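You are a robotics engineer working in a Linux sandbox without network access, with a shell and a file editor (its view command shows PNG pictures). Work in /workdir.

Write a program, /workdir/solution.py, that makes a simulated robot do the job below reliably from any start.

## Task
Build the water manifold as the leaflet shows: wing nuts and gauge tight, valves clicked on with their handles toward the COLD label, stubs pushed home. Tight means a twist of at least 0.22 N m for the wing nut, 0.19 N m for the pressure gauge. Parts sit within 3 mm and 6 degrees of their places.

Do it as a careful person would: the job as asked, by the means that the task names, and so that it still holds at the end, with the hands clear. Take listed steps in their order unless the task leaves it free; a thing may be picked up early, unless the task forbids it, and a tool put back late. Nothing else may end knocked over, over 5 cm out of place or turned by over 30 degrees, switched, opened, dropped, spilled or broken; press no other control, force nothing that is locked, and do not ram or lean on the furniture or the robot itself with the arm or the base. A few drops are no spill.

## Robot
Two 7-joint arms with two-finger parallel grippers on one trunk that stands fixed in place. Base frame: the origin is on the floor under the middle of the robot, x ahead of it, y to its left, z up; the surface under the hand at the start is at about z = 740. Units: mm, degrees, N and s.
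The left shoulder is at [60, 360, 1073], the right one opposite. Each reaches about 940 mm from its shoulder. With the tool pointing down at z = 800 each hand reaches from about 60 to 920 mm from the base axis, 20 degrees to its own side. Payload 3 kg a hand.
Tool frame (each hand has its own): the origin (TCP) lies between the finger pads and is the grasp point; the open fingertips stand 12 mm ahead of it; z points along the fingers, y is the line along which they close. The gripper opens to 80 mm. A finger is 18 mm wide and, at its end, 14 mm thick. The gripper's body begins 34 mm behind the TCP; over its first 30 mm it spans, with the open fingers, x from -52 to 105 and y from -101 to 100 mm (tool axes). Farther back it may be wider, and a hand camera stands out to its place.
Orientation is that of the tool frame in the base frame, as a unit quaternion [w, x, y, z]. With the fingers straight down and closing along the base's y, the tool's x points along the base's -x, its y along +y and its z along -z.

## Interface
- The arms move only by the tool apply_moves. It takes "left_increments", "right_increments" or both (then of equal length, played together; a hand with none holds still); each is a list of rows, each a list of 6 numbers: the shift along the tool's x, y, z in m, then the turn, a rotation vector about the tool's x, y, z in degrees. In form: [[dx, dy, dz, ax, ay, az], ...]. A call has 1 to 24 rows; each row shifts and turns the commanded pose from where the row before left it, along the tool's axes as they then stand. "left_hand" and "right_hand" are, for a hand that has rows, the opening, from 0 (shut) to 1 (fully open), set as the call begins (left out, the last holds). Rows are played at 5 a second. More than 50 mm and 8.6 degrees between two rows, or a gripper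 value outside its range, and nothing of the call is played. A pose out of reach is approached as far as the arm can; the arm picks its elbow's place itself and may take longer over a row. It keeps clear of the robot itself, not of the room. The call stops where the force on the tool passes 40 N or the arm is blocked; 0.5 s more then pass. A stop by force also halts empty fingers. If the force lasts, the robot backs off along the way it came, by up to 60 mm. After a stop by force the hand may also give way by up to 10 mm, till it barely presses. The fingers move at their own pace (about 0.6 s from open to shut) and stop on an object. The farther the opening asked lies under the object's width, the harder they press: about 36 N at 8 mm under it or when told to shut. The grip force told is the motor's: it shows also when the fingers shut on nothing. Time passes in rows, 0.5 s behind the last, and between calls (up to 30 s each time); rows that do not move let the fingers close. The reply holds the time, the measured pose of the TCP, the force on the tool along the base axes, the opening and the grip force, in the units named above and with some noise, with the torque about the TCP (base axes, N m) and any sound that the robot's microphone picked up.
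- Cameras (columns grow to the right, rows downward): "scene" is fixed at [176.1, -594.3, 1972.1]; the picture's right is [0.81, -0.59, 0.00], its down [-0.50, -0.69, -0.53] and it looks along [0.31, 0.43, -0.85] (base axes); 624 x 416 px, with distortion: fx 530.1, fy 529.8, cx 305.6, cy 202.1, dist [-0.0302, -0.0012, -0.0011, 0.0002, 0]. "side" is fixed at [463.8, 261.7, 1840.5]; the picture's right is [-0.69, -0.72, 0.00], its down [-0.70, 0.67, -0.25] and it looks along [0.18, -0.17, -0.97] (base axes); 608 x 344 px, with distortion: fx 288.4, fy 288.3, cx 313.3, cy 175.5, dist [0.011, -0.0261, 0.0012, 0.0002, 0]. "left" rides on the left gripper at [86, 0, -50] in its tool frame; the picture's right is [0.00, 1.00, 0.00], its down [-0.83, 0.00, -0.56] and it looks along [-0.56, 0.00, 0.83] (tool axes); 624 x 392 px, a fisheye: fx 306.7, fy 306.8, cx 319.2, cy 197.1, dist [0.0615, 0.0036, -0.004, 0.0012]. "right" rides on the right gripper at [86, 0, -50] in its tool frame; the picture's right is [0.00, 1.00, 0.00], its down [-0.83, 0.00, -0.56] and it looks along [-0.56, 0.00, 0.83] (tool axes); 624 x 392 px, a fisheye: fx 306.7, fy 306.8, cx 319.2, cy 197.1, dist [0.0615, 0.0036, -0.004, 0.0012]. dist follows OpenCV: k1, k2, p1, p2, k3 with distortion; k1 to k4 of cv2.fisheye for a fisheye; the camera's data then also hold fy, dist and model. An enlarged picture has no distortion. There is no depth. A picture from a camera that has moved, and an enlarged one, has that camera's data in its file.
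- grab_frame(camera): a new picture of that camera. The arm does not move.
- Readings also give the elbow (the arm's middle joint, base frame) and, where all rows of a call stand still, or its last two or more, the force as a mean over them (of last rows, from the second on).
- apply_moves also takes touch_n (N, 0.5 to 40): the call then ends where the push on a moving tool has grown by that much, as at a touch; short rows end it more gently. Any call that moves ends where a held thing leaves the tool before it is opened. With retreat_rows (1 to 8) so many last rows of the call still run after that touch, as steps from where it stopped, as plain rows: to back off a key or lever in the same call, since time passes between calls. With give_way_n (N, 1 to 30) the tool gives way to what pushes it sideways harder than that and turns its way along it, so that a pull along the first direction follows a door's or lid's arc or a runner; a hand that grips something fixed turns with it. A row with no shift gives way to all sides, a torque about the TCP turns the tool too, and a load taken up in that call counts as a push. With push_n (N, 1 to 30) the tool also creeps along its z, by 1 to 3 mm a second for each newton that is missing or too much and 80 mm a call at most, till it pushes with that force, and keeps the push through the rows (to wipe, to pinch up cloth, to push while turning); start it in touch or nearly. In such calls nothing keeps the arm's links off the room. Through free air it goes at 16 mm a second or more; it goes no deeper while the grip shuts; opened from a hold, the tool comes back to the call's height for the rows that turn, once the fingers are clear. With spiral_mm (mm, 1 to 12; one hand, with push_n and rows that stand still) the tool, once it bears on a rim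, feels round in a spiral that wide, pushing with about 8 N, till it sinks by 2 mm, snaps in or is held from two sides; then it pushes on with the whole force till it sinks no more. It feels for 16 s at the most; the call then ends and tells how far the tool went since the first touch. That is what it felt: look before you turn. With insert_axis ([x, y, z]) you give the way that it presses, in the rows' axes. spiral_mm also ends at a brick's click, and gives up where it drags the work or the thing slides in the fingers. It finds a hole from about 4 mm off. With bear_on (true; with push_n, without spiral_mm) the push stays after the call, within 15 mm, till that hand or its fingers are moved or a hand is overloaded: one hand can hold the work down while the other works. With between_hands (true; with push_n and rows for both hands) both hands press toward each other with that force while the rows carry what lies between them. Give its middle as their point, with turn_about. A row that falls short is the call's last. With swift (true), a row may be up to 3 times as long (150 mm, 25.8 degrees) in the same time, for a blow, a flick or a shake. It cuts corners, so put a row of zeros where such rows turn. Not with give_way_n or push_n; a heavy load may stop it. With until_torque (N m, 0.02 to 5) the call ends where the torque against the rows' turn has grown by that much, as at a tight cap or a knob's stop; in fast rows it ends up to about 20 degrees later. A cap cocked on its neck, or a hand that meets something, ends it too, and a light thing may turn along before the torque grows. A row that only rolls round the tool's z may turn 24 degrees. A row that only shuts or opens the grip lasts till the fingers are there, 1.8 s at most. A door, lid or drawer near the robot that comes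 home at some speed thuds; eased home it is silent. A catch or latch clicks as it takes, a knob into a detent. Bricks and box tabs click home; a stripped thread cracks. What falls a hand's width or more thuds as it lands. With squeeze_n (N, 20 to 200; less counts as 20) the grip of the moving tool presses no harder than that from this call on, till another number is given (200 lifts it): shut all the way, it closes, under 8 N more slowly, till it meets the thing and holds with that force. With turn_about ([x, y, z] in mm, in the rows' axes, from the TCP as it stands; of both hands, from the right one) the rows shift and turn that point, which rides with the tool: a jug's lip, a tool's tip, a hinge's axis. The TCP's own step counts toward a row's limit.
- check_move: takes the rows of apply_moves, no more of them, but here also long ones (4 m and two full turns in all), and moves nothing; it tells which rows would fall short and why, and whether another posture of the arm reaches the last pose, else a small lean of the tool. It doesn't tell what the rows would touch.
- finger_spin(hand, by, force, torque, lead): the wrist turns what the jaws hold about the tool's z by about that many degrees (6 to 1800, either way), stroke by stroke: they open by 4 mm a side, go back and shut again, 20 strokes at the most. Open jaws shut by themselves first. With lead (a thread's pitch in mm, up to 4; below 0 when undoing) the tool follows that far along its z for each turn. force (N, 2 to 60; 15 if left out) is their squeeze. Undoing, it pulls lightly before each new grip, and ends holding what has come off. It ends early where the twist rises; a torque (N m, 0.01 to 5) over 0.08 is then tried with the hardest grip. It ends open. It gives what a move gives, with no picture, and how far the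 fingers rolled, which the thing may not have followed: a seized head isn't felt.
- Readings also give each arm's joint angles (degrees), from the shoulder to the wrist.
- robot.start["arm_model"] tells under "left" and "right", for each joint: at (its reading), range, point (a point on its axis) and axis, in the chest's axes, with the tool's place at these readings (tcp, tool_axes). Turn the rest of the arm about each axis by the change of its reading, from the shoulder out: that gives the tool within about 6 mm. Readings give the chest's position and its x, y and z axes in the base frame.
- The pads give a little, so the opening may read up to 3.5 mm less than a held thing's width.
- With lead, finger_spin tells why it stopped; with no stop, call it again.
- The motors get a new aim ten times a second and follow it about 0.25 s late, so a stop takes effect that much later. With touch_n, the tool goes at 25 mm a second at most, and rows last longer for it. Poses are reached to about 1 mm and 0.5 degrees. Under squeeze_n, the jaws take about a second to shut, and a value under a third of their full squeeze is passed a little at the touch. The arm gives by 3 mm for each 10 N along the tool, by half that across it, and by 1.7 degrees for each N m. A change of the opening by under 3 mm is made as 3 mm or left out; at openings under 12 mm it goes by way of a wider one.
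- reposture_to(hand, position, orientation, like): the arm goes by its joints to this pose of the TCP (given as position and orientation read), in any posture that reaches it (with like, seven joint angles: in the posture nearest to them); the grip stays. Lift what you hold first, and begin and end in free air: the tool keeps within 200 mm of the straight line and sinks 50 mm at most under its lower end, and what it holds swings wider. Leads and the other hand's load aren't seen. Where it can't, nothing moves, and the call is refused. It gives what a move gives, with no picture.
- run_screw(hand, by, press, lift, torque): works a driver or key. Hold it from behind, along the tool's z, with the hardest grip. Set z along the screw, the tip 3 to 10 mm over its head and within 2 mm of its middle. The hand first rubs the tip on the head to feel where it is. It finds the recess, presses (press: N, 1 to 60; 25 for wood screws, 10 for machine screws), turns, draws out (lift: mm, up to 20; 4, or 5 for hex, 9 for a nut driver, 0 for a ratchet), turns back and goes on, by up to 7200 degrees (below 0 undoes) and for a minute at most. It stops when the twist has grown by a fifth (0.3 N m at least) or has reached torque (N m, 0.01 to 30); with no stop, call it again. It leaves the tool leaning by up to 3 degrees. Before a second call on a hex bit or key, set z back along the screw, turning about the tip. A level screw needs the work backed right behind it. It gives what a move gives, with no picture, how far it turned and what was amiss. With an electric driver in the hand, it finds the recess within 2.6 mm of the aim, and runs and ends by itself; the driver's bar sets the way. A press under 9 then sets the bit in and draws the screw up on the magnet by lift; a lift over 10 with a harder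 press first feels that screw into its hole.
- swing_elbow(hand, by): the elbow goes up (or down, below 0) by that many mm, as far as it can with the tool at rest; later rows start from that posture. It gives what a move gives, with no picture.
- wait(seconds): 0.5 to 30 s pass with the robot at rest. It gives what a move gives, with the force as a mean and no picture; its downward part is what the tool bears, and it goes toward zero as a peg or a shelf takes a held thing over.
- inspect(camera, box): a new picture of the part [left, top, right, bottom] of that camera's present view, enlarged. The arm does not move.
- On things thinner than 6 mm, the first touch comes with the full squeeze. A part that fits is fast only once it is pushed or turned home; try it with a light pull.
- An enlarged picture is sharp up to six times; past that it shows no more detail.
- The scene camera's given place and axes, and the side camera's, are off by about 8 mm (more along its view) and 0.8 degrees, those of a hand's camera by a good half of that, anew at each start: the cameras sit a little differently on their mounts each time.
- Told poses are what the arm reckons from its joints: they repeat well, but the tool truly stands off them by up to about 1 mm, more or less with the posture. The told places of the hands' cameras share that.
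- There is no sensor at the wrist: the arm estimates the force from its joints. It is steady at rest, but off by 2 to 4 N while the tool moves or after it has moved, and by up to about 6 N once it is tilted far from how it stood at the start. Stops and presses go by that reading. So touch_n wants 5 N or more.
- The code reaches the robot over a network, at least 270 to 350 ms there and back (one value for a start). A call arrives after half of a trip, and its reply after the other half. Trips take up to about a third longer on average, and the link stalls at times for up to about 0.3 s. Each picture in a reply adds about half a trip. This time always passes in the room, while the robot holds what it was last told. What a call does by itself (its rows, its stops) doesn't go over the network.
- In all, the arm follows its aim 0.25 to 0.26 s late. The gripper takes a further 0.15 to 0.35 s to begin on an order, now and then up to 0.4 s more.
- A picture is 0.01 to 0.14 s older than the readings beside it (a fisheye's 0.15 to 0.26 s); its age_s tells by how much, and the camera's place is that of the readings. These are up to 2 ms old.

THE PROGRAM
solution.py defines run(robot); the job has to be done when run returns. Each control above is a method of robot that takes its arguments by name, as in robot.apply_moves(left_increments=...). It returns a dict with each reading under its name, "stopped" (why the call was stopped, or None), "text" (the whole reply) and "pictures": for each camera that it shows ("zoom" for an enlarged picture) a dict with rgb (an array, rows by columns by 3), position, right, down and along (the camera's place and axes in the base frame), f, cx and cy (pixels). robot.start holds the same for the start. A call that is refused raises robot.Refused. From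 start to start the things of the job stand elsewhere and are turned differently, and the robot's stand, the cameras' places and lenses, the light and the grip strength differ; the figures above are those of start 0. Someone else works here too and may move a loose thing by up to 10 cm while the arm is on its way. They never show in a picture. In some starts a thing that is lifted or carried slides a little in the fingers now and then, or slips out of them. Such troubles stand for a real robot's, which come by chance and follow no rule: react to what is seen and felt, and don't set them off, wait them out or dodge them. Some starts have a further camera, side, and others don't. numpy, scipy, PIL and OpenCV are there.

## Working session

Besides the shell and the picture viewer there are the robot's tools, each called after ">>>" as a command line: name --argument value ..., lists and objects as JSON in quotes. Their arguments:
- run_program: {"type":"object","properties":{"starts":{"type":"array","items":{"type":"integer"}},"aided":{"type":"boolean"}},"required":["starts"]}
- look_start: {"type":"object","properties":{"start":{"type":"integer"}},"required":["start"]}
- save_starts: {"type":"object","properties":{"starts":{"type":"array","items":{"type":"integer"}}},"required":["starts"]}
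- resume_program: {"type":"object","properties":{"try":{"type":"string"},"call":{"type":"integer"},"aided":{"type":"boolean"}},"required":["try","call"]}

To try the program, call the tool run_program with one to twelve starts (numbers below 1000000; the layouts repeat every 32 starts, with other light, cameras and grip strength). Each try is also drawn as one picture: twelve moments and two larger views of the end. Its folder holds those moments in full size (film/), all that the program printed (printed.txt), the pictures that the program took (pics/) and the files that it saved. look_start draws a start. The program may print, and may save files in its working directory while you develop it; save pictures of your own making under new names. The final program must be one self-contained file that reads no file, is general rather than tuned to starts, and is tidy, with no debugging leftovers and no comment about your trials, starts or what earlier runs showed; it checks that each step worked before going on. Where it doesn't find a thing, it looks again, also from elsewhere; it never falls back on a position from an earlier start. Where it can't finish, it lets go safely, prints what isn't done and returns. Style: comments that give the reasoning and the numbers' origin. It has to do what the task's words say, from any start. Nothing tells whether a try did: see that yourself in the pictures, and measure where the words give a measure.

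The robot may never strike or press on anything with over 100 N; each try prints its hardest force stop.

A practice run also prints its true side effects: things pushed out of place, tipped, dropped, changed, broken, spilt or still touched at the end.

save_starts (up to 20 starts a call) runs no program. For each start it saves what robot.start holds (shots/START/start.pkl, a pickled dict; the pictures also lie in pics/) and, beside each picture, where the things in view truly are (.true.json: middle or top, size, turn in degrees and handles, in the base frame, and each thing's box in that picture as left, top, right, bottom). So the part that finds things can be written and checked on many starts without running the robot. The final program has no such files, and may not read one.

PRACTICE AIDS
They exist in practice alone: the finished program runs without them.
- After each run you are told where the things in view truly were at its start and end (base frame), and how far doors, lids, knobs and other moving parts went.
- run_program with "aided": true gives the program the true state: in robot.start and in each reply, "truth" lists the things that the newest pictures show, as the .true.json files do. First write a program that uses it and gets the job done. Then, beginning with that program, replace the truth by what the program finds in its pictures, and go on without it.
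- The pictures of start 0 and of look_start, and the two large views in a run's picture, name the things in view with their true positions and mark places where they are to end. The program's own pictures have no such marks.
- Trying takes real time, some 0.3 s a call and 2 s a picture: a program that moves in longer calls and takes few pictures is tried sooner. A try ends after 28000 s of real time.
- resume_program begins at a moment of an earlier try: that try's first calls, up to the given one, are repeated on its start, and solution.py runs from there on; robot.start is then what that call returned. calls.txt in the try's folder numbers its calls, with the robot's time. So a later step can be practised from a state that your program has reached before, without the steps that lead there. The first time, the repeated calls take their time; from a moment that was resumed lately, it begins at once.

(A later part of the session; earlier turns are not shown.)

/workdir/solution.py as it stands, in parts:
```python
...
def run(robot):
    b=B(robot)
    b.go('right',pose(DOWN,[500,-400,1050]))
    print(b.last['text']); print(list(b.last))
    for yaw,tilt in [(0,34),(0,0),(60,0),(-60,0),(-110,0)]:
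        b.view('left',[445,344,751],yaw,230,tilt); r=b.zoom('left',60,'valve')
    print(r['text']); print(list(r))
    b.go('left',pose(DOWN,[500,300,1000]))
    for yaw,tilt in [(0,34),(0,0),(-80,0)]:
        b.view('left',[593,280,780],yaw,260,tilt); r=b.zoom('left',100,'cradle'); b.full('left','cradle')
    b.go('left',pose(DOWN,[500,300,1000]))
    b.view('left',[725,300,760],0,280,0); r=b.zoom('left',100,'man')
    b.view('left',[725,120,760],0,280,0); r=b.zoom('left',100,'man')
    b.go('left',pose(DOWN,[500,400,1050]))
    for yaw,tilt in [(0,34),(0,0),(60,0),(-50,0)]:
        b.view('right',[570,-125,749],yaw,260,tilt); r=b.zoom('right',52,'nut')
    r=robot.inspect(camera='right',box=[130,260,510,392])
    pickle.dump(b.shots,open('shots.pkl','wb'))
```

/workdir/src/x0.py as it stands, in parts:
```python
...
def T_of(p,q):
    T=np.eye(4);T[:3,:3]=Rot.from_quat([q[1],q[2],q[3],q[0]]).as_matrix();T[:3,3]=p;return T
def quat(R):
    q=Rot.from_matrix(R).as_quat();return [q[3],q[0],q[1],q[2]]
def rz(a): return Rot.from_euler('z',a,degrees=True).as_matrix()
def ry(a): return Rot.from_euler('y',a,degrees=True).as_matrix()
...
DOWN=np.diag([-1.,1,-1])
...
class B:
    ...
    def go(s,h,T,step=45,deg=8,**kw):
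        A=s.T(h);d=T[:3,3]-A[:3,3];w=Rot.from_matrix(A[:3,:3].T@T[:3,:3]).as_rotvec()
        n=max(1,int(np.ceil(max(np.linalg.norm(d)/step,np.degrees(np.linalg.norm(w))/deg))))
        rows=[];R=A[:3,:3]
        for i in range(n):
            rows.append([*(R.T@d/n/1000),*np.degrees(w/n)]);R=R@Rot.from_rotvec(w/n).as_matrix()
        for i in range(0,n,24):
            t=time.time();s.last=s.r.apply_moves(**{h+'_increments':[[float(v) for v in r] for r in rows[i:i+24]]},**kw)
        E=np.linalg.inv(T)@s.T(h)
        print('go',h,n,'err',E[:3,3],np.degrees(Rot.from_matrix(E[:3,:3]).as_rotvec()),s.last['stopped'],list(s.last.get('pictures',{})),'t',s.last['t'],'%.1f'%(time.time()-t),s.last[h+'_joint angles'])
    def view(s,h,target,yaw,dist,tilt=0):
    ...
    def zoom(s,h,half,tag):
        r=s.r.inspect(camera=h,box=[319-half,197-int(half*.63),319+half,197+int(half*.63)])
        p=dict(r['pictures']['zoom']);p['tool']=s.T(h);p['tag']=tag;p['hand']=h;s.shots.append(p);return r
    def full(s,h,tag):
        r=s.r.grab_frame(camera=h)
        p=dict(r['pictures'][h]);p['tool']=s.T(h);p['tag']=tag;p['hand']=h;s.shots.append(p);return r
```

View /workdir/v/a.png

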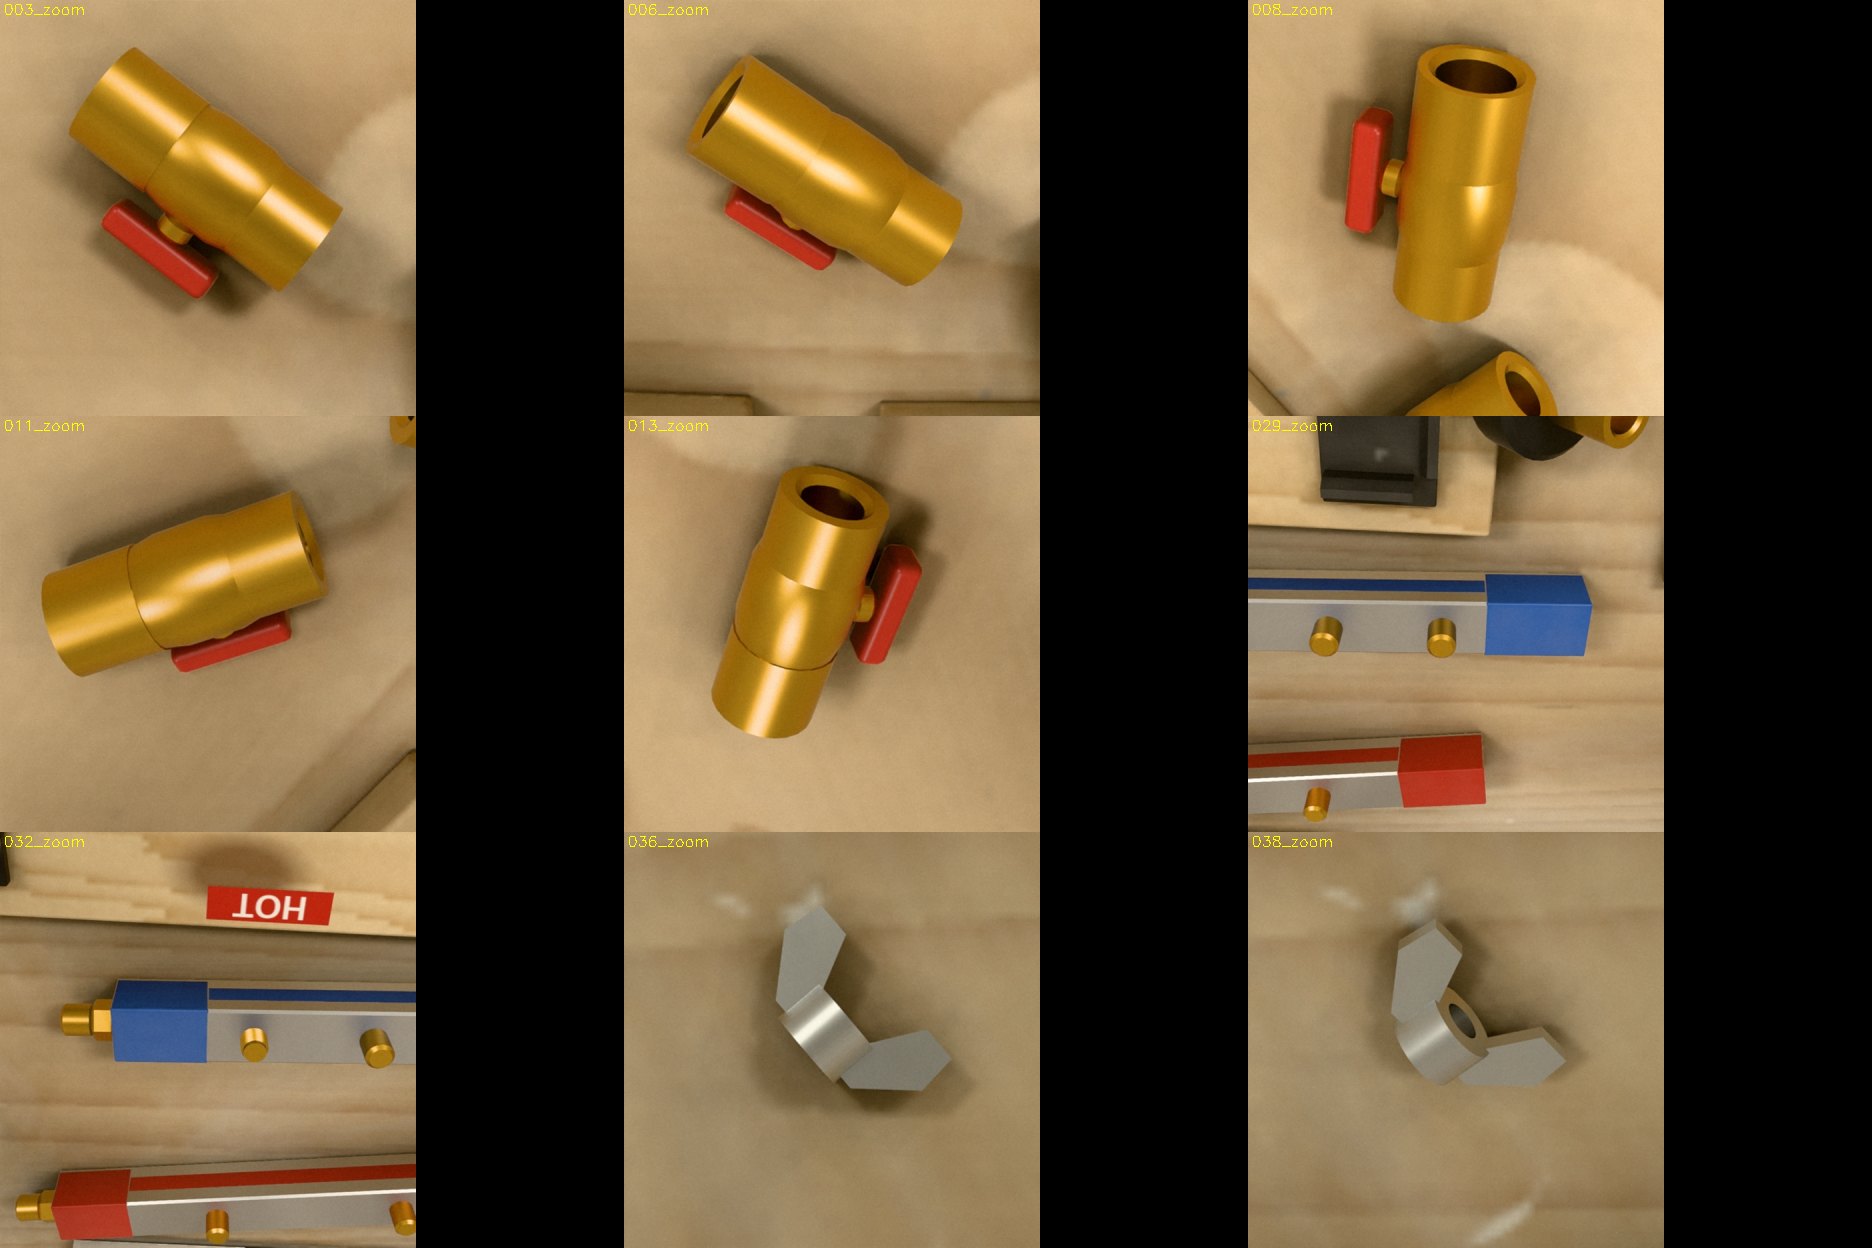

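```bash
cd /workdir; python3 - <<'E'
import cv2,numpy as np,json
d='runs/005_start2/pics/'
ims=[cv2.imread(d+f+'.png') for f in ['017_zoom','021_zoom','024_zoom','041_zoom','043_zoom','044_zoom']]
print([i.shape for i in ims]); print(open(d+'017_zoom.json').read());print(open(d+'044_zoom.json').read())
ims=[cv2.resize(i,(600,600),interpolation=cv2.INTER_CUBIC) for i in ims]
ims[:3]=[(255*(i/255.)**0.6).astype(np.uint8) for i in ims[:3]]
cv2.imwrite('v/a.png',np.vstack([np.hstack(ims[:3]),np.hstack(ims[3:])]))
E
```

```text
[(624, 624, 3), (624, 624, 3), (624, 624, 3), (624, 624, 3), (624, 624, 3), (624, 624, 3)]
{"position": [591.0, 279.3, 1040.8], "right": [0.0017, 1.0, -0.0024], "down": [0.9999, -0.0016, 0.0129], "along": [0.0129, -0.0025, -0.9999], "f": 918.3, "cx": 312.4, "cy": 312.2, "age_s": 0.235}
{"position": [474.8, -12.6, 964.1], "right": [0.7678, 0.6406, 0.0003], "down": [0.529, -0.6342, 0.5639], "along": [0.3614, -0.4328, -0.8258], "f": 393.3, "cx": 310.1, "cy": 110.9, "age_s": 0.195}
```

View /workdir/v/a.png

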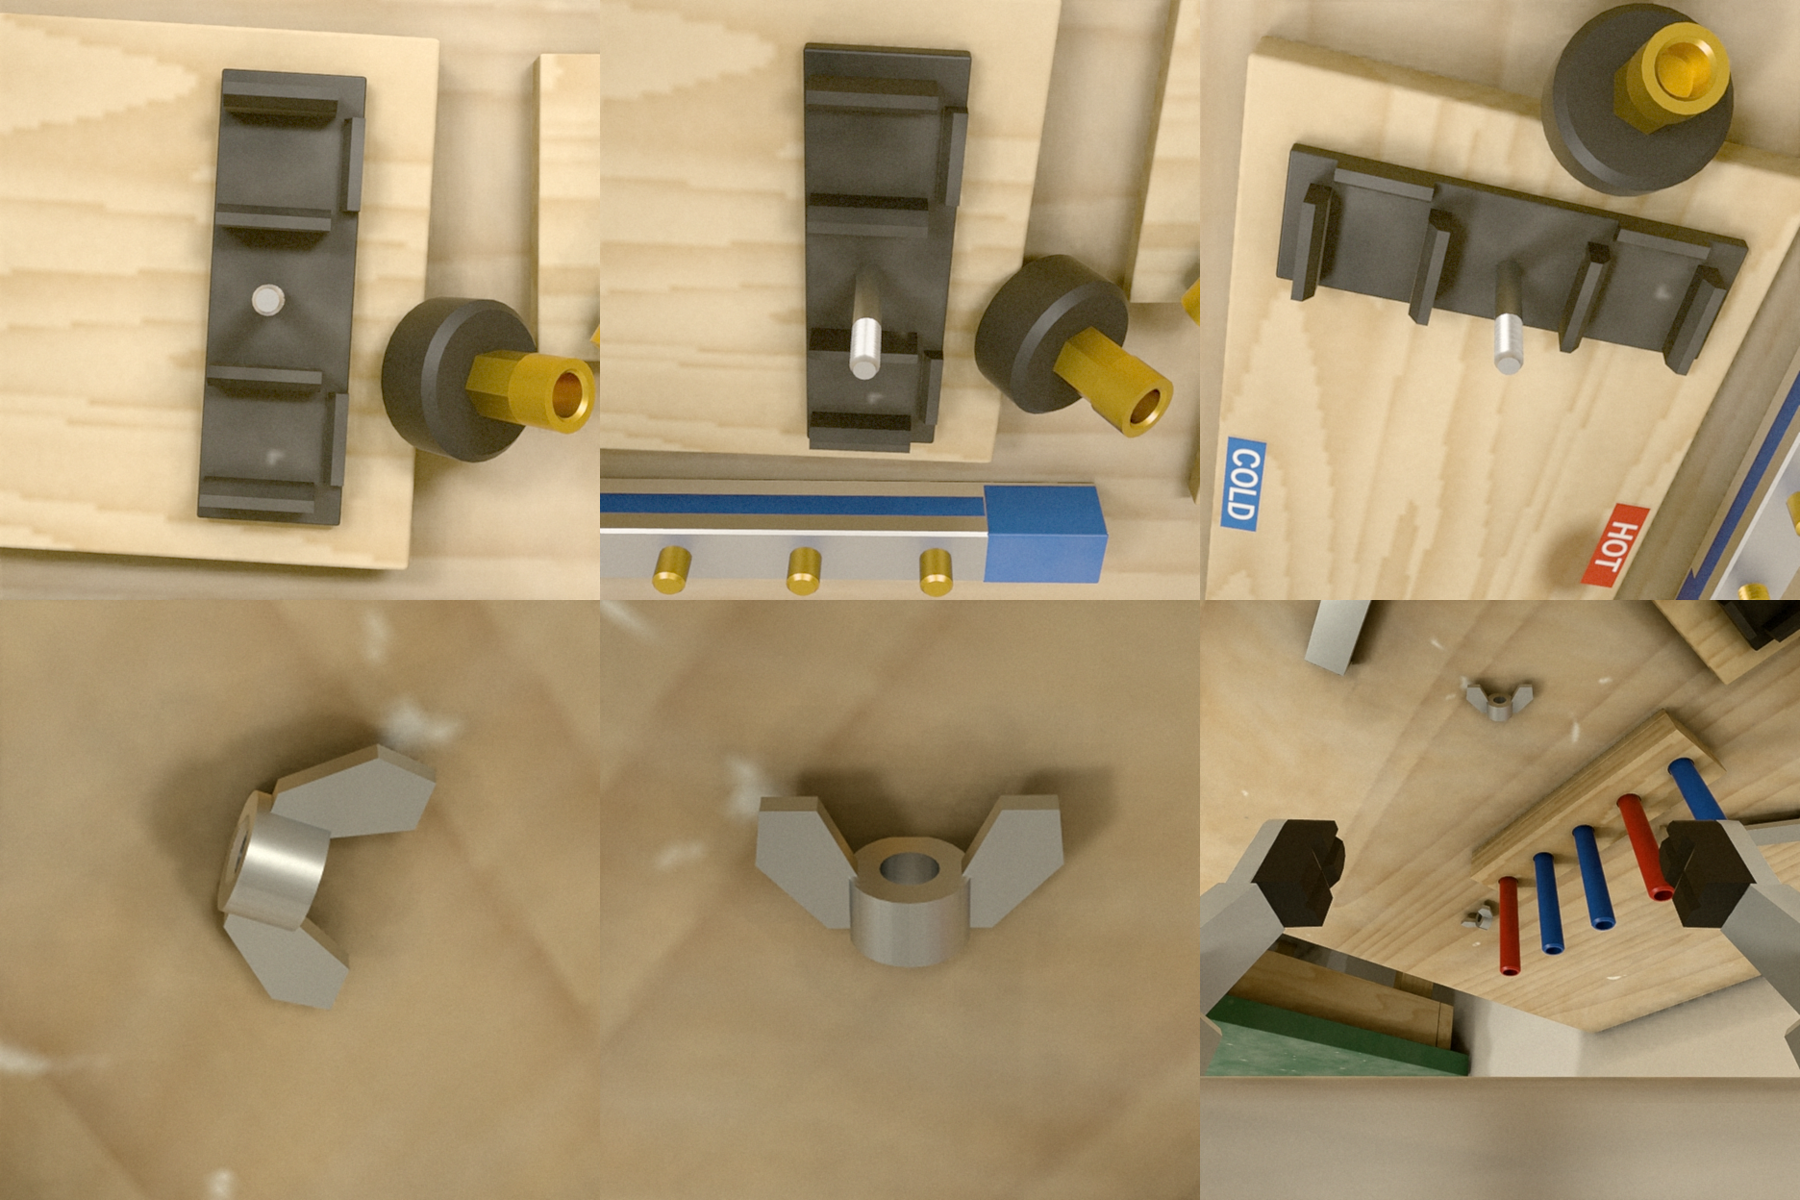

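```bash
cd /workdir; python3 - <<'E'
import pickle,numpy as np
exec(open('src/x0.py').read())
S=pickle.load(open('runs/005_start2/shots.pkl','rb'))
np.set_printoptions(precision=4,suppress=True)
for p in S[::2]:
    C=pose(np.array([p['right'],p['down'],p['along']]).T,p['position'])
    M=np.linalg.inv(p['tool'])@C
    print(p['hand'],M[:3,3].round(2),M[:3,2],M[:3,0],p['f'],p['cx'],p['cy'])
for s in range(0,32,3):
    d=pickle.load(open(f'shots/{s}/start.pkl','rb'))
    o=[]
    for h in('left','right'):
        p=d['pictures'][h];C=pose(np.array([p['right'],p['down'],p['along']]).T,p['position'])
        M=np.linalg.inv(T_of(d[h+'_position'],d[h+'_orientation']))@C
        o+=[M[:3,3].round(1),M[:3,2]]
    print(s,*o,p['f'],p['cx'],p['cy'],p['rgb'].shape,d['chest position'],d['arm_model']['left']['point'][0])
E
cat > src/kin.py <<'E'
class Chain:
    """Forward and inverse kinematics of one arm, for many postures at once."""

    def __init__(self, start, hand):
        model = start['arm_model'][hand]
        chest = pose(np.array(start['chest axes'], float).T, start['chest position'])
        self.at = np.radians(model['at'])
        self.lo, self.hi = np.radians(model['range']).T
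        self.point = apply(chest, np.array(model['point'], float))
        self.axis = unit(np.array(model['axis'], float) @ chest[:3, :3].T)
        axes = Rot.from_matrix(np.array(model['tool_axes'], float).T).as_matrix()
        self.tool = chest @ pose(axes, model['tcp'])
        self.cross = np.array([np.cross(np.eye(3), a) for a in self.axis])

    def forward(self, q):
        """Tool poses, and each joint's point and axis, for the postures q (n x 7)."""
        R, p = np.tile(np.eye(3), (len(q), 1, 1)), np.zeros((len(q), 3))
        points, axes = [], []
        for k, cross in enumerate(self.cross):
            points.append(p + R @ self.point[k])
            axes.append(R @ self.axis[k])
            a = (q[:, k] - self.at[k])[:, None, None]
            R = R @ (np.eye(3) + np.sin(a) * cross + (1 - np.cos(a)) * (cross @ cross))
            p = points[-1] - R @ self.point[k]
        return pose(R, p) @ self.tool, np.stack(points, 1), np.stack(axes, 1)

    def solve(self, goals, q, rounds=40, margin=0.12):
        """Damped least squares from the postures q; tells also which goals were reached."""
        q = np.array(np.broadcast_to(q, (len(goals), 7)), float)
        for _ in range(rounds + 1):
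            T, points, axes = self.forward(q)
            turn = Rot.from_matrix(goals[:, :3, :3] @ T[:, :3, :3].transpose(0, 2, 1)).as_rotvec()
            error = np.hstack([(goals[:, :3, 3] - T[:, :3, 3]) / 300, turn])
            miss = np.linalg.norm(error, axis=1)
            if miss.max() < 1e-3:
                break
            J = np.concatenate([np.cross(axes, T[:, None, :3, 3] - points) / 300, axes], 2)
            # A joint near its limit is made stiff, so that the others take over.
            free = np.clip(np.minimum(q - self.lo, self.hi - q) / 0.5 - margin, 0.1, 1)[:, :, None]
            A = J.transpose(0, 2, 1) @ (free * J) + 2e-3 * np.eye(6)
            step = (free * J @ np.linalg.solve(A, error[:, :, None]))[:, :, 0]
            step /= np.maximum(1, np.abs(step).max(1, keepdims=True) / 0.4)
            q = np.clip(q + step, self.lo + margin, self.hi - margin)
        return q, miss < 3e-3
E
cat > src/geo.py <<'E'
import numpy as np, cv2, pickle, time
from scipy.spatial.transform import Rotation as Rot
def pose(R=np.eye(3), p=(0, 0, 0)):
    R, p = np.asarray(R, float), np.asarray(p, float)
    T = np.zeros(np.broadcast_shapes(R.shape[:-2], p.shape[:-1]) + (4, 4))
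    T[..., :3, :3], T[..., :3, 3], T[..., 3, 3] = R, p, 1
    return T
def apply(T, points):
    return points @ np.swapaxes(T[..., :3, :3], -1, -2) + T[..., None, :3, 3] if np.ndim(points) > 1 else T[..., :3, :3] @ points + T[..., :3, 3]
def unit(v):
    return v / np.maximum(np.linalg.norm(v, axis=-1, keepdims=True), 1e-12)
E
cat src/x0.py src/geo.py src/kin.py > solution.py; cat >> solution.py <<'E'
def run(robot):
    b=B(robot); ch={h:Chain(robot.start,h) for h in('left','right')}
    def rep(h,T,seed=None):
        q,ok=ch[h].solve(T[None],np.radians(b.last[h+'_joint angles'] if seed is None else seed),100)
        t=b.last['t']
        try:
            b.last=robot.reposture_to(hand=h,position=T[:3,3].tolist(),orientation=quat(T[:3,:3]),like=np.degrees(q[0]).tolist())
        except robot.Refused as e:
            print('refused',e,ok); return
        E=np.linalg.inv(T)@b.T(h)
        print(h,ok,np.degrees(q[0]).round(),b.last[h+'_joint angles'],E[:3,3],np.degrees(Rot.from_matrix(E[:3,:3]).as_rotvec()),'dt %.1f'%(b.last['t']-t),b.last['stopped'],b.last['text'].split('\n')[0][:200])
        b.last=robot.wait(seconds=0.5);E=np.linalg.inv(T)@b.T(h);print('   after wait',E[:3,3],np.degrees(Rot.from_matrix(E[:3,:3]).as_rotvec()))
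    def view(h,target,yaw,dist,tilt,seed=None):
        R=rz(yaw)@ry(tilt)@DOWN
        cam=np.array(target)-R@np.array([-.5635,0,.8261])*dist
        rep(h,pose(R,cam-R@np.array([86,0,-50.])),seed)
    rep('right',pose(DOWN,[350,-520,1050]))
    for yaw,tilt in [(0,34),(0,0),(70,5),(-70,5),(-140,10),(-180,34),(-180,0)]:
        view('left',[593,153,770],yaw,340,tilt); b.zoom('left',180,'board')
    rep('left',pose(DOWN,[350,520,1050]),[0,-10,0,130,0,60,0])
    for yaw,tilt in [(0,34),(0,0),(-60,5),(70,5),(140,10),(180,34)]:
        view('right',[593,153,770],yaw,340,tilt); b.zoom('right',180,'board')
    # the right gripper as the left camera sees it
    rep('right',pose(DOWN,[520,-130,1000]),[0,-10,0,130,0,60,0])
    view('left',[520,-130,1050],-90,480,-56);  b.zoom('left',110,'grip'); b.shots[-1]['other']=b.T('right')
    rep('right',pose(rz(90)@DOWN,[520,-130,1000]))
    b.zoom('left',110,'grip'); b.shots[-1]['other']=b.T('right')
    r=robot.inspect(camera='left',box=[279,190,359,270]);p=dict(r['pictures']['zoom']);p.update(tool=b.T('left'),other=b.T('right'),tag='grip',hand='left');b.shots.append(p)
    pickle.dump(b.shots,open('shots.pkl','wb'))
E
```

```text
left [ 86.79   0.21 -50.31] [-0.562   0.0009  0.8271] [-0.0007  1.     -0.0016] 1571.0 312.9 312.5
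left [ 86.28   1.23 -51.39] [-0.5605 -0.0038  0.8282] [-0.0058  1.      0.0006] 1571.0 312.9 312.5
left [ 86.58  -0.72 -50.96] [-0.5627  0.0014  0.8266] [ 0.0006  1.     -0.0013] 1571.0 312.9 312.5
left [ 85.87  -0.18 -49.57] [-0.5626  0.0001  0.8267] [-0.      1.     -0.0002] 306.7 319.2 197.1
left [ 86.81   0.38 -50.91] [-0.5636 -0.0018  0.826 ] [-0.0014  1.      0.0013] 306.7 319.2 197.1
left [ 86.63  -0.51 -50.54] [-0.5636 -0.0015  0.8261] [-0.0024  1.      0.0002] 306.7 319.2 197.1
left [ 87.     0.   -50.83] [-0.5639 -0.005   0.8258] [-0.0022  1.      0.0045] 918.3 312.4 312.2
right [ 86.8    0.15 -51.3 ] [-0.5618 -0.0009  0.8272] [-0.0009  1.      0.0004] 1821.0 313.1 312.7
right [ 87.1   -0.11 -50.96] [-0.5625  0.0004  0.8267] [0.0018 1.     0.0007] 1821.0 313.1 312.7
0 [ 86.2   0.4 -50.7] [-0.5635  0.0003  0.8261] [ 86.7   0.7 -51. ] [-0.5638 -0.0002  0.8259] 306.7 319.2 197.1 (392, 624, 3) [0.2, 0.1, 1073.0] [60.0, 360.0, 0.0]
3 [ 86.2   0.5 -50.6] [-0.5621  0.      0.8271] [ 86.    0.8 -51.4] [-0.5614 -0.0003  0.8276] 306.7 319.2 197.1 (392, 624, 3) [-0.0, -0.0, 1073.0] [60.0, 360.0, 0.0]
6 [ 86.4  -0.7 -50.9] [-0.5622  0.0001  0.8271] [ 86.4  -0.4 -50.9] [-0.5621  0.      0.8271] 306.7 319.2 197.1 (392, 624, 3) [-0.1, -0.0, 1073.0] [60.0, 360.0, 0.0]
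9 [ 86.3   0.4 -51. ] [-0.5614  0.0009  0.8276] [ 86.3   0.4 -51.1] [-0.5619  0.0013  0.8272] 306.7 319.2 197.1 (392, 624, 3) [0.2, -0.0, 1073.2] [60.0, 360.0, 0.0]
12 [ 85.7   0.1 -50.9] [-0.5628 -0.0005  0.8267] [ 85.6  -0.1 -51.2] [-0.5623 -0.001   0.8269] 306.7 319.2 197.1 (392, 624, 3) [0.2, 0.2, 1073.0] [60.0, 360.0, 0.0]
15 [ 86.9   0.2 -50.8] [-0.5618 -0.0002  0.8273] [ 87.3   0.  -51.3] [-0.5613 -0.0004  0.8276] 306.7 319.2 197.1 (392, 624, 3) [0.0, -0.0, 1072.8] [60.0, 360.0, 0.0]
18 [ 85.8   0.3 -51. ] [-0.5615  0.0002  0.8274] [ 85.6   0.7 -51.2] [-0.5623 -0.0002  0.8269] 306.7 319.2 197.1 (392, 624, 3) [0.3, -0.2, 1073.1] [60.0, 360.0, 0.0]
21 [ 86.7  -0.2 -50.9] [-0.562   0.0011  0.8271] [ 86.7  -0.6 -51.3] [-0.563   0.0016  0.8265] 306.7 319.2 197.1 (392, 624, 3) [-0.0, 0.0, 1073.1] [60.0, 360.0, 0.0]
24 [ 85.7  -0.5 -51. ] [-0.562  -0.0006  0.8271] [ 85.6  -0.3 -51.3] [-0.5626 -0.0014  0.8268] 306.7 319.2 197.1 (392, 624, 3) [0.1, -0.0, 1073.0] [60.0, 360.0, 0.0]
27 [ 85.4  -0.1 -51.2] [-0.5619  0.0016  0.8271] [ 85.6   0.1 -51.1] [-0.5634  0.0004  0.8262] 306.7 319.2 197.1 (392, 624, 3) [0.0, -0.1, 1073.0] [60.0, 360.0, 0.0]
30 [ 86.1   0.4 -51. ] [-0.5624 -0.0001  0.8268] [ 86.    0.6 -51.2] [-0.5616  0.0008  0.8273] 306.7 319.2 197.1 (392, 624, 3) [-0.0, 0.0, 1073.0] [60.0, 360.0, 0.0]
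```

>>> run_program --starts '[2]'

```text
start 2: the program ran to its end; ended at 83 s after 51 calls; force stops 0; side effects: none; picture: runs/006_start2/film.png
truly, at the start (base frame, mm): manifold backboard middle [593.0, 153.0, 775.0], turned -93.0 degrees; cold manifold middle [725.0, 210.0, 761.0], turned -91.0 degrees; pipe stub middle [695.0, -78.0, 793.0], turned -90.0 degrees; pipe stub middle [695.0, -170.0, 793.0], turned -90.0 degrees; pipe stub middle [695.0, -216.0, 793.0], turned -90.0 degrees; hot manifold middle [841.0, 167.0, 761.0], turned -86.0 degrees; pipe stub middle [695.0, -124.0, 793.0], turned -90.0 degrees; pipe stub middle [695.0, -262.0, 793.0], turned -90.0 degrees; clamp strap middle [817.0, -100.0, 748.0], turned -38.0 degrees; clamp strap middle [457.0, -113.0, 748.0], turned 11.0 degrees; shutoff valve middle [750.0, 466.0, 751.0], turned -112.0 degrees; shutoff valve middle [481.0, 420.0, 751.0], turned 100.0 degrees; shutoff valve middle [735.0, 521.0, 751.0], turned 86.0 degrees; shutoff valve middle [445.0, 344.0, 751.0], turned -42.0 degrees; shutoff valve middle [597.0, 403.0, 761.0], turned 55.0 degrees; wing nut middle [570.0, -125.0, 749.0], turned -140.0 degrees
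truly, at the end (base frame, mm): manifold backboard middle [593.0, 153.0, 775.0], turned -93.0 degrees; cold manifold middle [725.0, 210.0, 761.0], turned -91.0 degrees; pipe stub middle [695.0, -78.0, 793.0], turned -90.0 degrees; pipe stub middle [695.0, -170.0, 793.0], turned -90.0 degrees; pipe stub middle [695.0, -216.0, 793.0], turned -90.0 degrees; hot manifold middle [841.0, 167.0, 761.0], turned -86.0 degrees; pipe stub middle [695.0, -124.0, 793.0], turned -90.0 degrees; pipe stub middle [695.0, -262.0, 793.0], turned -90.0 degrees; clamp strap middle [817.0, -100.0, 748.0], turned -38.0 degrees; clamp strap middle [457.0, -113.0, 748.0], turned 11.0 degrees; shutoff valve middle [750.0, 466.0, 751.0], turned -112.0 degrees; shutoff valve middle [481.0, 420.0, 751.0], turned 100.0 degrees; shutoff valve middle [735.0, 521.0, 751.0], turned 86.0 degrees; shutoff valve middle [445.0, 344.0, 751.0], turned -42.0 degrees; shutoff valve middle [597.0, 403.0, 761.0], turned 55.0 degrees; wing nut middle [570.0, -125.0, 749.0], turned -140.0 degrees
 -113.] [4.7, 10.8, 13.7, 115.0, -14.5, 50.1, -113.1] [-0.36 -0.03  0.34] [ 0.02  0.02 -0.03] dt 3.0 None t: 26.5
   after wait [-0.25  0.04  0.16] [ 0.03  0.02 -0.18]
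left [ True] [   3.   -7.   17.  144.  -43.   14. -119.] [6.1, -7.0, 14.3, 144.5, -44.3, 13.8, -118.6] [-0.64 -0.1  -0.37] [-0.14  0.08  0.08] dt 2.5 None t: 30.3
   after wait [-0.2  -0.1   0.41] [-0.08 -0.06 -0.14]
left [ True] [  12.   25.    7.   94.   -3.   61. -160.] [10.7, 25.3, 8.4, 94.2, -4.1, 60.8, -159.6] [ 0.61  0.1  -0.03] [ 0.   -0.11  0.  ] dt 2.9 None t: 34.5
   after wait [0.61 0.   0.17] [0. 0. 0.]
left [ True] [-14. -40. -14. 157. -10.  62. -20.] [-14.2, -39.7, -14.1, 157.5, -10.3, 61.6, -20.0] [0.  0.1 0. ] [-0.11  0.   -0.23] dt 4.9 None t: 40.7
   after wait [-0.2  0.1  0. ] [-0.11  0.   -0.11]
refused it found no way there; nothing moved [False]
right [ True] [ 18.  30.  38.  95. -20.  63.  62.] [18.8, 29.3, 37.4, 94.9, -19.7, 62.5, 61.9] [-0.19 -1.    0.17] [ 0.11  0.   -0.11] dt 4.6 None t: 46.6
   after wait [-0.19 -1.    0.17] [ 0.11  0.   -0.11]
right [ True] [ 40.  45.  15.  62.  -6.  72. 112.] [40.5, 44.5, 13.7, 62.8, -5.1, 71.6, 111.7] [-0.54 -0.31 -0.65] [-0.2   0.15 -0.11] dt 2.6 None t: 50.6
   after wait [-1.08 -0.02 -0.4 ] [0.05 0.13 0.06]
right [ True] [ -1.  39.  55.  89. -34.  75. -10.] [-1.4, 38.8, 55.7, 89.3, -34.2, 74.7, -9.5] [-0.24  0.31 -0.02] [-0.15 -0.2   0.13] dt 5.2 None t: 57.1
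   after wait [-0.15  0.27 -0.01] [-0.15 -0.2   0.13]
right [ True] [  9.  54.  57.  66. -53.  83. -79.] [8.4, 54.0, 57.9, 66.1, -53.9, 83.0, -78.8] [-0.43 -0.27  0.03] [-0.1   0.05 -0.23] dt 3.2 None t: 61.7
   after wait [-0.28 -0.11 -0.05] [ 0.03  0.13 -0.07]
right [ True] [  1.  39.  61.  99. -75.  61. -88.] [2.1, 37.6, 59.9, 99.4, -74.1, 59.7, -88.4] [ 0.03 -0.1   0.08] [0.11 0.08 0.03] dt 2.4 None t: 65.4
   after wait [0.11 0.   0.13] [ 0.08 -0.06  0.14]
right [ True] [ 11.  -1.  16. 131.   0.  50.  26.] [3.8, -0.7, 22.7, 130.5, 0.7, 50.2, 25.9] [ 0.1 -0.4 -0.3] [-0.23  0.23 -0.11] dt 4.2 None t: 71.0
   after wait [ 0.  -0.3  0. ] [ 0.   -0.11  0.  ]
left [ True] [  64.  -27.  -64.  137.   38.   59. -110.] [62.9, -25.6, -63.6, 137.2, 39.4, 59.8, -110.5] [-0.19  0.4   0.17] [0.04 0.01 0.07] dt 3.1 None t: 75.5
   after wait [-0.05  0.3   0.14] [-0.04  0.01 -0.07]
right [ True] [  4.  -1.  22. 131.   0.  50. -64.] [5.0, -0.6, 21.5, 130.4, 0.4, 50.4, -63.7] [-0.1  0.   0. ] [-0.16  0.    0.16] dt 3.7 None t: 80.6
   after wait [ 0.  -0.1 -0.1] [-0.16  0.    0.16]
```

```bash
cd /workdir; cat $(ls -d runs/* | tail -1)/printed.txt | cut -c1-260
```

```text
right [ True] [-14. -40. -15. 157. -10.  62. -20.] [-13.8, -39.8, -14.5, 157.5, -10.5, 61.9, -19.9] [ 0.7 -0.3 -0.3] [0.   0.   0.23] dt 2.4 None t: 2.4
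   after wait [ 0.4 -0.2 -0.3] [0.   0.11 0.23]
left [ True] [ 11.  37.   7.  71.   6. 105.  18.] [11.0, 37.0, 7.9, 70.7, 5.8, 104.8, 18.7] [ 0.06 -0.1  -0.87] [ 0.03 -0.17 -0.11] dt 2.8 None t: 6.5
   after wait [-0.08  0.1  -0.48] [ 0.03 -0.17 -0.11]
left [ True] [ 15.  -7.  11. 138.   2.  49.  24.] [15.5, -7.1, 10.3, 137.9, 1.7, 49.2, 24.3] [-0.09  0.1   0.37] [0.   0.11 0.23] dt 3.5 None t: 11.3
   after wait [-0.39  0.    0.37] [0.   0.23 0.23]
left [ True] [ 16.   9.  12. 117.   4.  53.  96.] [17.0, 9.0, 11.8, 117.0, 3.8, 53.7, 96.4] [0.08 0.39 0.31] [-0.21 -0.11  0.13] dt 3.2 None t: 15.8
   after wait [-0.02  0.43  0.3 ] [-0.21 -0.11  0.13]
left [ True] [  3.   1.  13. 127.  -5.  56. -52.] [5.1, 0.8, 10.3, 126.7, -5.2, 55.5, -51.6] [ 0.14 -0.27  0.31] [-0.14 -0.    0.02] dt 5.0 None t: 22.2
   after wait [-0.02 -0.11  0.3 ] [-0.13 -0.   -0.14]
left [ True] [   5.   11.   14.  115.  -14.   50. -113.] [4.7, 10.8, 13.7, 115.0, -14.5, 50.1, -113.1] [-0.36 -0.03  0.34] [ 0.02  0.02 -0.03] dt 3.0 None t: 26.5
   after wait [-0.25  0.04  0.16] [ 0.03  0.02 -0.18]
left [ True] [   3.   -7.   17.  144.  -43.   14. -119.] [6.1, -7.0, 14.3, 144.5, -44.3, 13.8, -118.6] [-0.64 -0.1  -0.37] [-0.14  0.08  0.08] dt 2.5 None t: 30.3
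   after wait [-0.2  -0.1   0.41] [-0.08 -0.06 -0.14]
left [ True] [  12.   25.    7.   94.   -3.   61. -160.] [10.7, 25.3, 8.4, 94.2, -4.1, 60.8, -159.6] [ 0.61  0.1  -0.03] [ 0.   -0.11  0.  ] dt 2.9 None t: 34.5
   after wait [0.61 0.   0.17] [0. 0. 0.]
left [ True] [-14. -40. -14. 157. -10.  62. -20.] [-14.2, -39.7, -14.1, 157.5, -10.3, 61.6, -20.0] [0.  0.1 0. ] [-0.11  0.   -0.23] dt 4.9 None t: 40.7
   after wait [-0.2  0.1  0. ] [-0.11  0.   -0.11]
refused it found no way there; nothing moved [False]
right [ True] [ 18.  30.  38.  95. -20.  63.  62.] [18.8, 29.3, 37.4, 94.9, -19.7, 62.5, 61.9] [-0.19 -1.    0.17] [ 0.11  0.   -0.11] dt 4.6 None t: 46.6
   after wait [-0.19 -1.    0.17] [ 0.11  0.   -0.11]
right [ True] [ 40.  45.  15.  62.  -6.  72. 112.] [40.5, 44.5, 13.7, 62.8, -5.1, 71.6, 111.7] [-0.54 -0.31 -0.65] [-0.2   0.15 -0.11] dt 2.6 None t: 50.6
   after wait [-1.08 -0.02 -0.4 ] [0.05 0.13 0.06]
right [ True] [ -1.  39.  55.  89. -34.  75. -10.] [-1.4, 38.8, 55.7, 89.3, -34.2, 74.7, -9.5] [-0.24  0.31 -0.02] [-0.15 -0.2   0.13] dt 5.2 None t: 57.1
   after wait [-0.15  0.27 -0.01] [-0.15 -0.2   0.13]
right [ True] [  9.  54.  57.  66. -53.  83. -79.] [8.4, 54.0, 57.9, 66.1, -53.9, 83.0, -78.8] [-0.43 -0.27  0.03] [-0.1   0.05 -0.23] dt 3.2 None t: 61.7
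   after wait [-0.28 -0.11 -0.05] [ 0.03  0.13 -0.07]
right [ True] [  1.  39.  61.  99. -75.  61. -88.] [2.1, 37.6, 59.9, 99.4, -74.1, 59.7, -88.4] [ 0.03 -0.1   0.08] [0.11 0.08 0.03] dt 2.4 None t: 65.4
   after wait [0.11 0.   0.13] [ 0.08 -0.06  0.14]
right [ True] [ 11.  -1.  16. 131.   0.  50.  26.] [3.8, -0.7, 22.7, 130.5, 0.7, 50.2, 25.9] [ 0.1 -0.4 -0.3] [-0.23  0.23 -0.11] dt 4.2 None t: 71.0
   after wait [ 0.  -0.3  0. ] [ 0.   -0.11  0.  ]
left [ True] [  64.  -27.  -64.  137.   38.   59. -110.] [62.9, -25.6, -63.6, 137.2, 39.4, 59.8, -110.5] [-0.19  0.4   0.17] [0.04 0.01 0.07] dt 3.1 None t: 75.5
   after wait [-0.05  0.3   0.14] [-0.04  0.01 -0.07]
right [ True] [  4.  -1.  22. 131.   0.  50. -64.] [5.0, -0.6, 21.5, 130.4, 0.4, 50.4, -63.7] [-0.1  0.   0. ] [-0.16  0.    0.16] dt 3.7 None t: 80.6
   after wait [ 0.  -0.1 -0.1] [-0.16  0.    0.16]
```

```bash
cd /workdir; python3 - <<'E'
import pickle,cv2,numpy as np
S=pickle.load(open('runs/006_start2/shots.pkl','rb'))
ims=[S[i]['rgb'] for i in (1,3,8,13,14,15)]
cv2.imwrite('v/a.png',np.vstack([np.hstack(ims[:3]),np.hstack(ims[3:])])[...,::-1])
print([(round(s['f']),s['cx'],s['cy']) for s in S])
E
```

```text
[(461, 312.2, 312.0), (461, 312.2, 312.0), (461, 312.2, 312.0), (461, 312.2, 312.0), (461, 312.2, 312.0), (461, 312.2, 312.0), (461, 312.2, 312.0), (461, 312.2, 312.0), (461, 312.2, 312.0), (461, 312.2, 312.0), (461, 312.2, 312.0), (461, 312.2, 312.0), (461, 312.2, 312.0), (828, 312.5, 312.0), (828, 312.5, 312.0), (2328, 313.4, 56.5)]
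```

View /workdir/v/a.png

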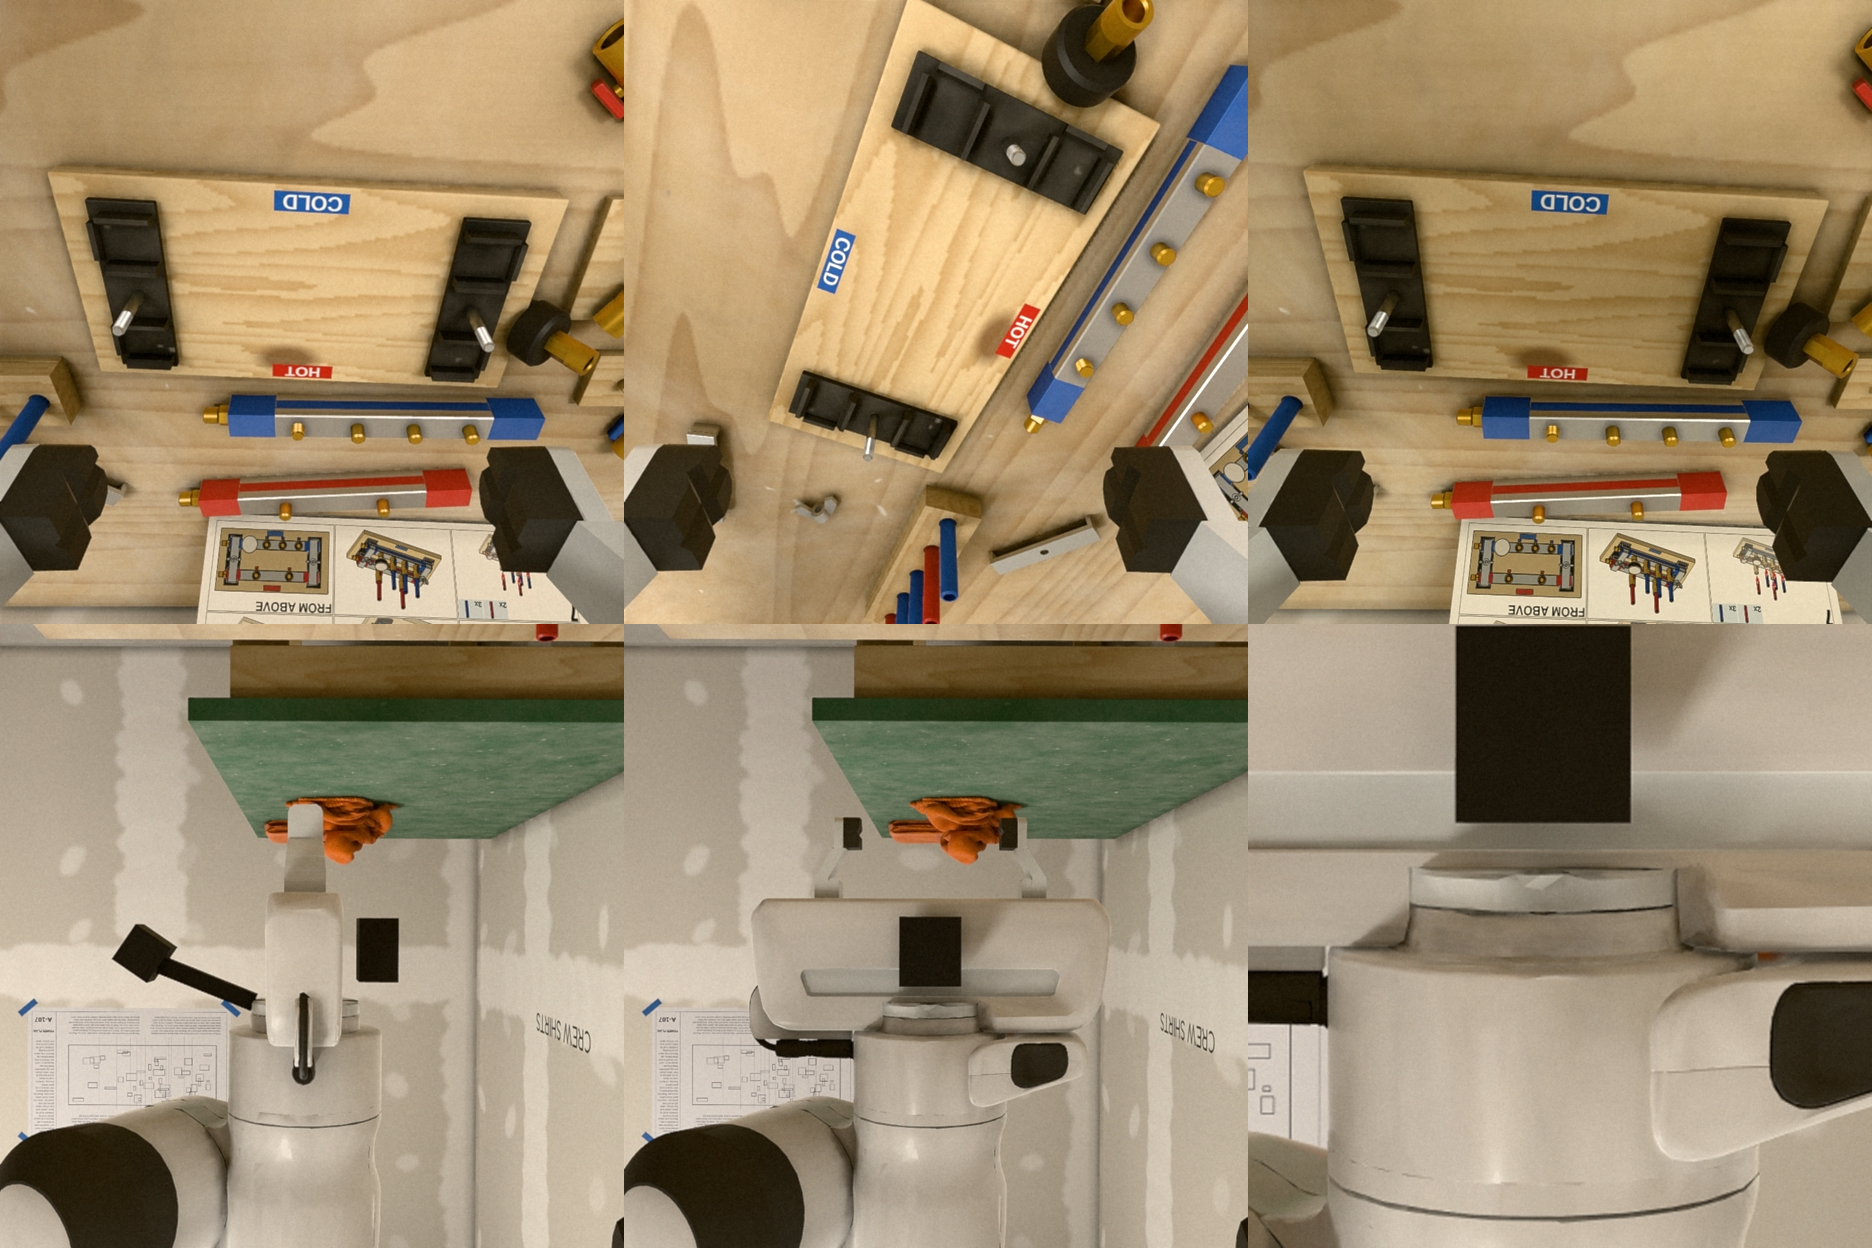

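```bash
cd /workdir; cat > tools/cal.py <<'E'
import sys;sys.path.insert(0,'tools')
exec(open('src/x0.py').read());exec(open('src/geo.py').read())
from scipy.optimize import least_squares
def camT(p): return pose(np.array([p['right'],p['down'],p['along']]).T,p['position'])
def K(p): return np.array([[p['f'],0,p['cx']],[0,p['f'],p['cy']],[0,0,1]])
def dT(x): return pose(Rot.from_rotvec(x[3:]/300).as_matrix(),x[:3])
def calib(S):
    sift=cv2.SIFT_create(4000,contrastThreshold=0.01);F=[]
    for p in S:
        m=np.full((624,624),255,np.uint8);m[430:,:130]=0;m[430:,470:]=0
        k,d=sift.detectAndCompute(cv2.cvtColor(p['rgb'],cv2.COLOR_RGB2GRAY),m);F.append((np.array([a.pt for a in k]),d))
    M=[]
    for i in range(len(S)):
        for j in range(i):
            mm=[a for a,b in cv2.BFMatcher().knnMatch(F[i][1],F[j][1],2) if a.distance<.75*b.distance]
            if len(mm)>8: M.append((i,j,np.c_[F[i][0][[a.queryIdx for a in mm]],np.ones(len(mm))]@np.linalg.inv(K(S[i])).T,np.c_[F[j][0][[a.trainIdx for a in mm]],np.ones(len(mm))]@np.linalg.inv(K(S[j])).T))
    def res(x,split=False):
        C=[camT(p)@dT(x[:6] if p['hand']=='left' else x[6:12]) for p in S];o=[]
        for i,j,a,b in M:
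            n=unit(np.cross(a@C[i][:3,:3].T,b@C[j][:3,:3].T));o.append(n@(C[i][:3,3]-C[j][:3,3]))
        return o if split else np.concatenate(o)
    x=np.zeros(12)
    for sc in(5,2,.7,.4): x=least_squares(res,x,loss='cauchy',f_scale=sc).x
    r=res(x);print('n',len(r),'inl',(abs(r)<1.5).sum(),'med',np.median(abs(r)),x)
    print('pair medians',np.array([np.median(o) for o in res(x,True)]))
    return {'left':dT(x[:6]),'right':dT(x[6:])}
if __name__=='__main__':
    S=pickle.load(open('runs/006_start2/shots.pkl','rb'))[:13]
    calib(S[0:7:2]+S[7::2]);calib(S[1:7:2]+S[8::2])
    pickle.dump(calib(S),open('v/cal2.pkl','wb'))
E
python3 tools/cal.py
```

```text
n 3367 inl 3079 med 0.21558558827212215 [ -0.12  -0.74 342.57 -29.29  38.01 -82.18  -0.05  -0.24 342.43  35.18 -15.02 -39.67]
pair medians [   0.02   -0.02    0.12   -0.3     0.17   -0.59 -575.34 -420.82 -535.78 -647.57    0.06    0.17   -1.38   -1.82 -214.48    0.14    0.16    0.08   -0.17
 -535.52   -0.31]
n 3527 inl 3322 med 0.07699702214914497 [  0.16   2.39 334.22  53.24 -83.53 218.99   0.87   1.64 335.03  55.16 -83.49 220.01]
pair medians [-1.5   0.08  0.02 -0.03 -1.32  0.24 -0.01  0.07 -0.01  0.19 -0.25 -0.03 -0.02 -0.07  0.01]
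n 14913 inl 13979 med 0.45848055951158245 [  0.17   0.09 341.22   0.83  -4.17   1.63   0.35  -0.41 341.65   3.03 -11.1   -3.01]
pair medians [  -0.97    0.98   -0.57   -0.58   -0.31    0.43   -0.01   -0.38    0.69    0.31   -0.06   -0.11    0.9     0.09   -0.42   -0.01   -1.      0.55   -0.37
   -0.67   -0.92 -606.27   12.35 -372.49 -384.29 -603.1  -594.25 -641.9    -1.28    0.19   -0.39   -0.89   -0.81   -0.35   -1.3    63.82   -0.8     0.
    0.35   -0.31   -0.1    -0.     -0.74 -235.63   -0.59    1.64   -0.21    0.01    1.06    1.27    1.58    0.99 -295.25   -0.02    1.01    1.14    0.06
    1.37    0.49   -0.15    0.22   -0.64 -552.24   -0.08    0.22    1.72    0.29   -0.97    0.7    -0.27    0.13   -0.07   -0.06 -406.25   -1.22   -0.46
    1.34    0.9 ]
```

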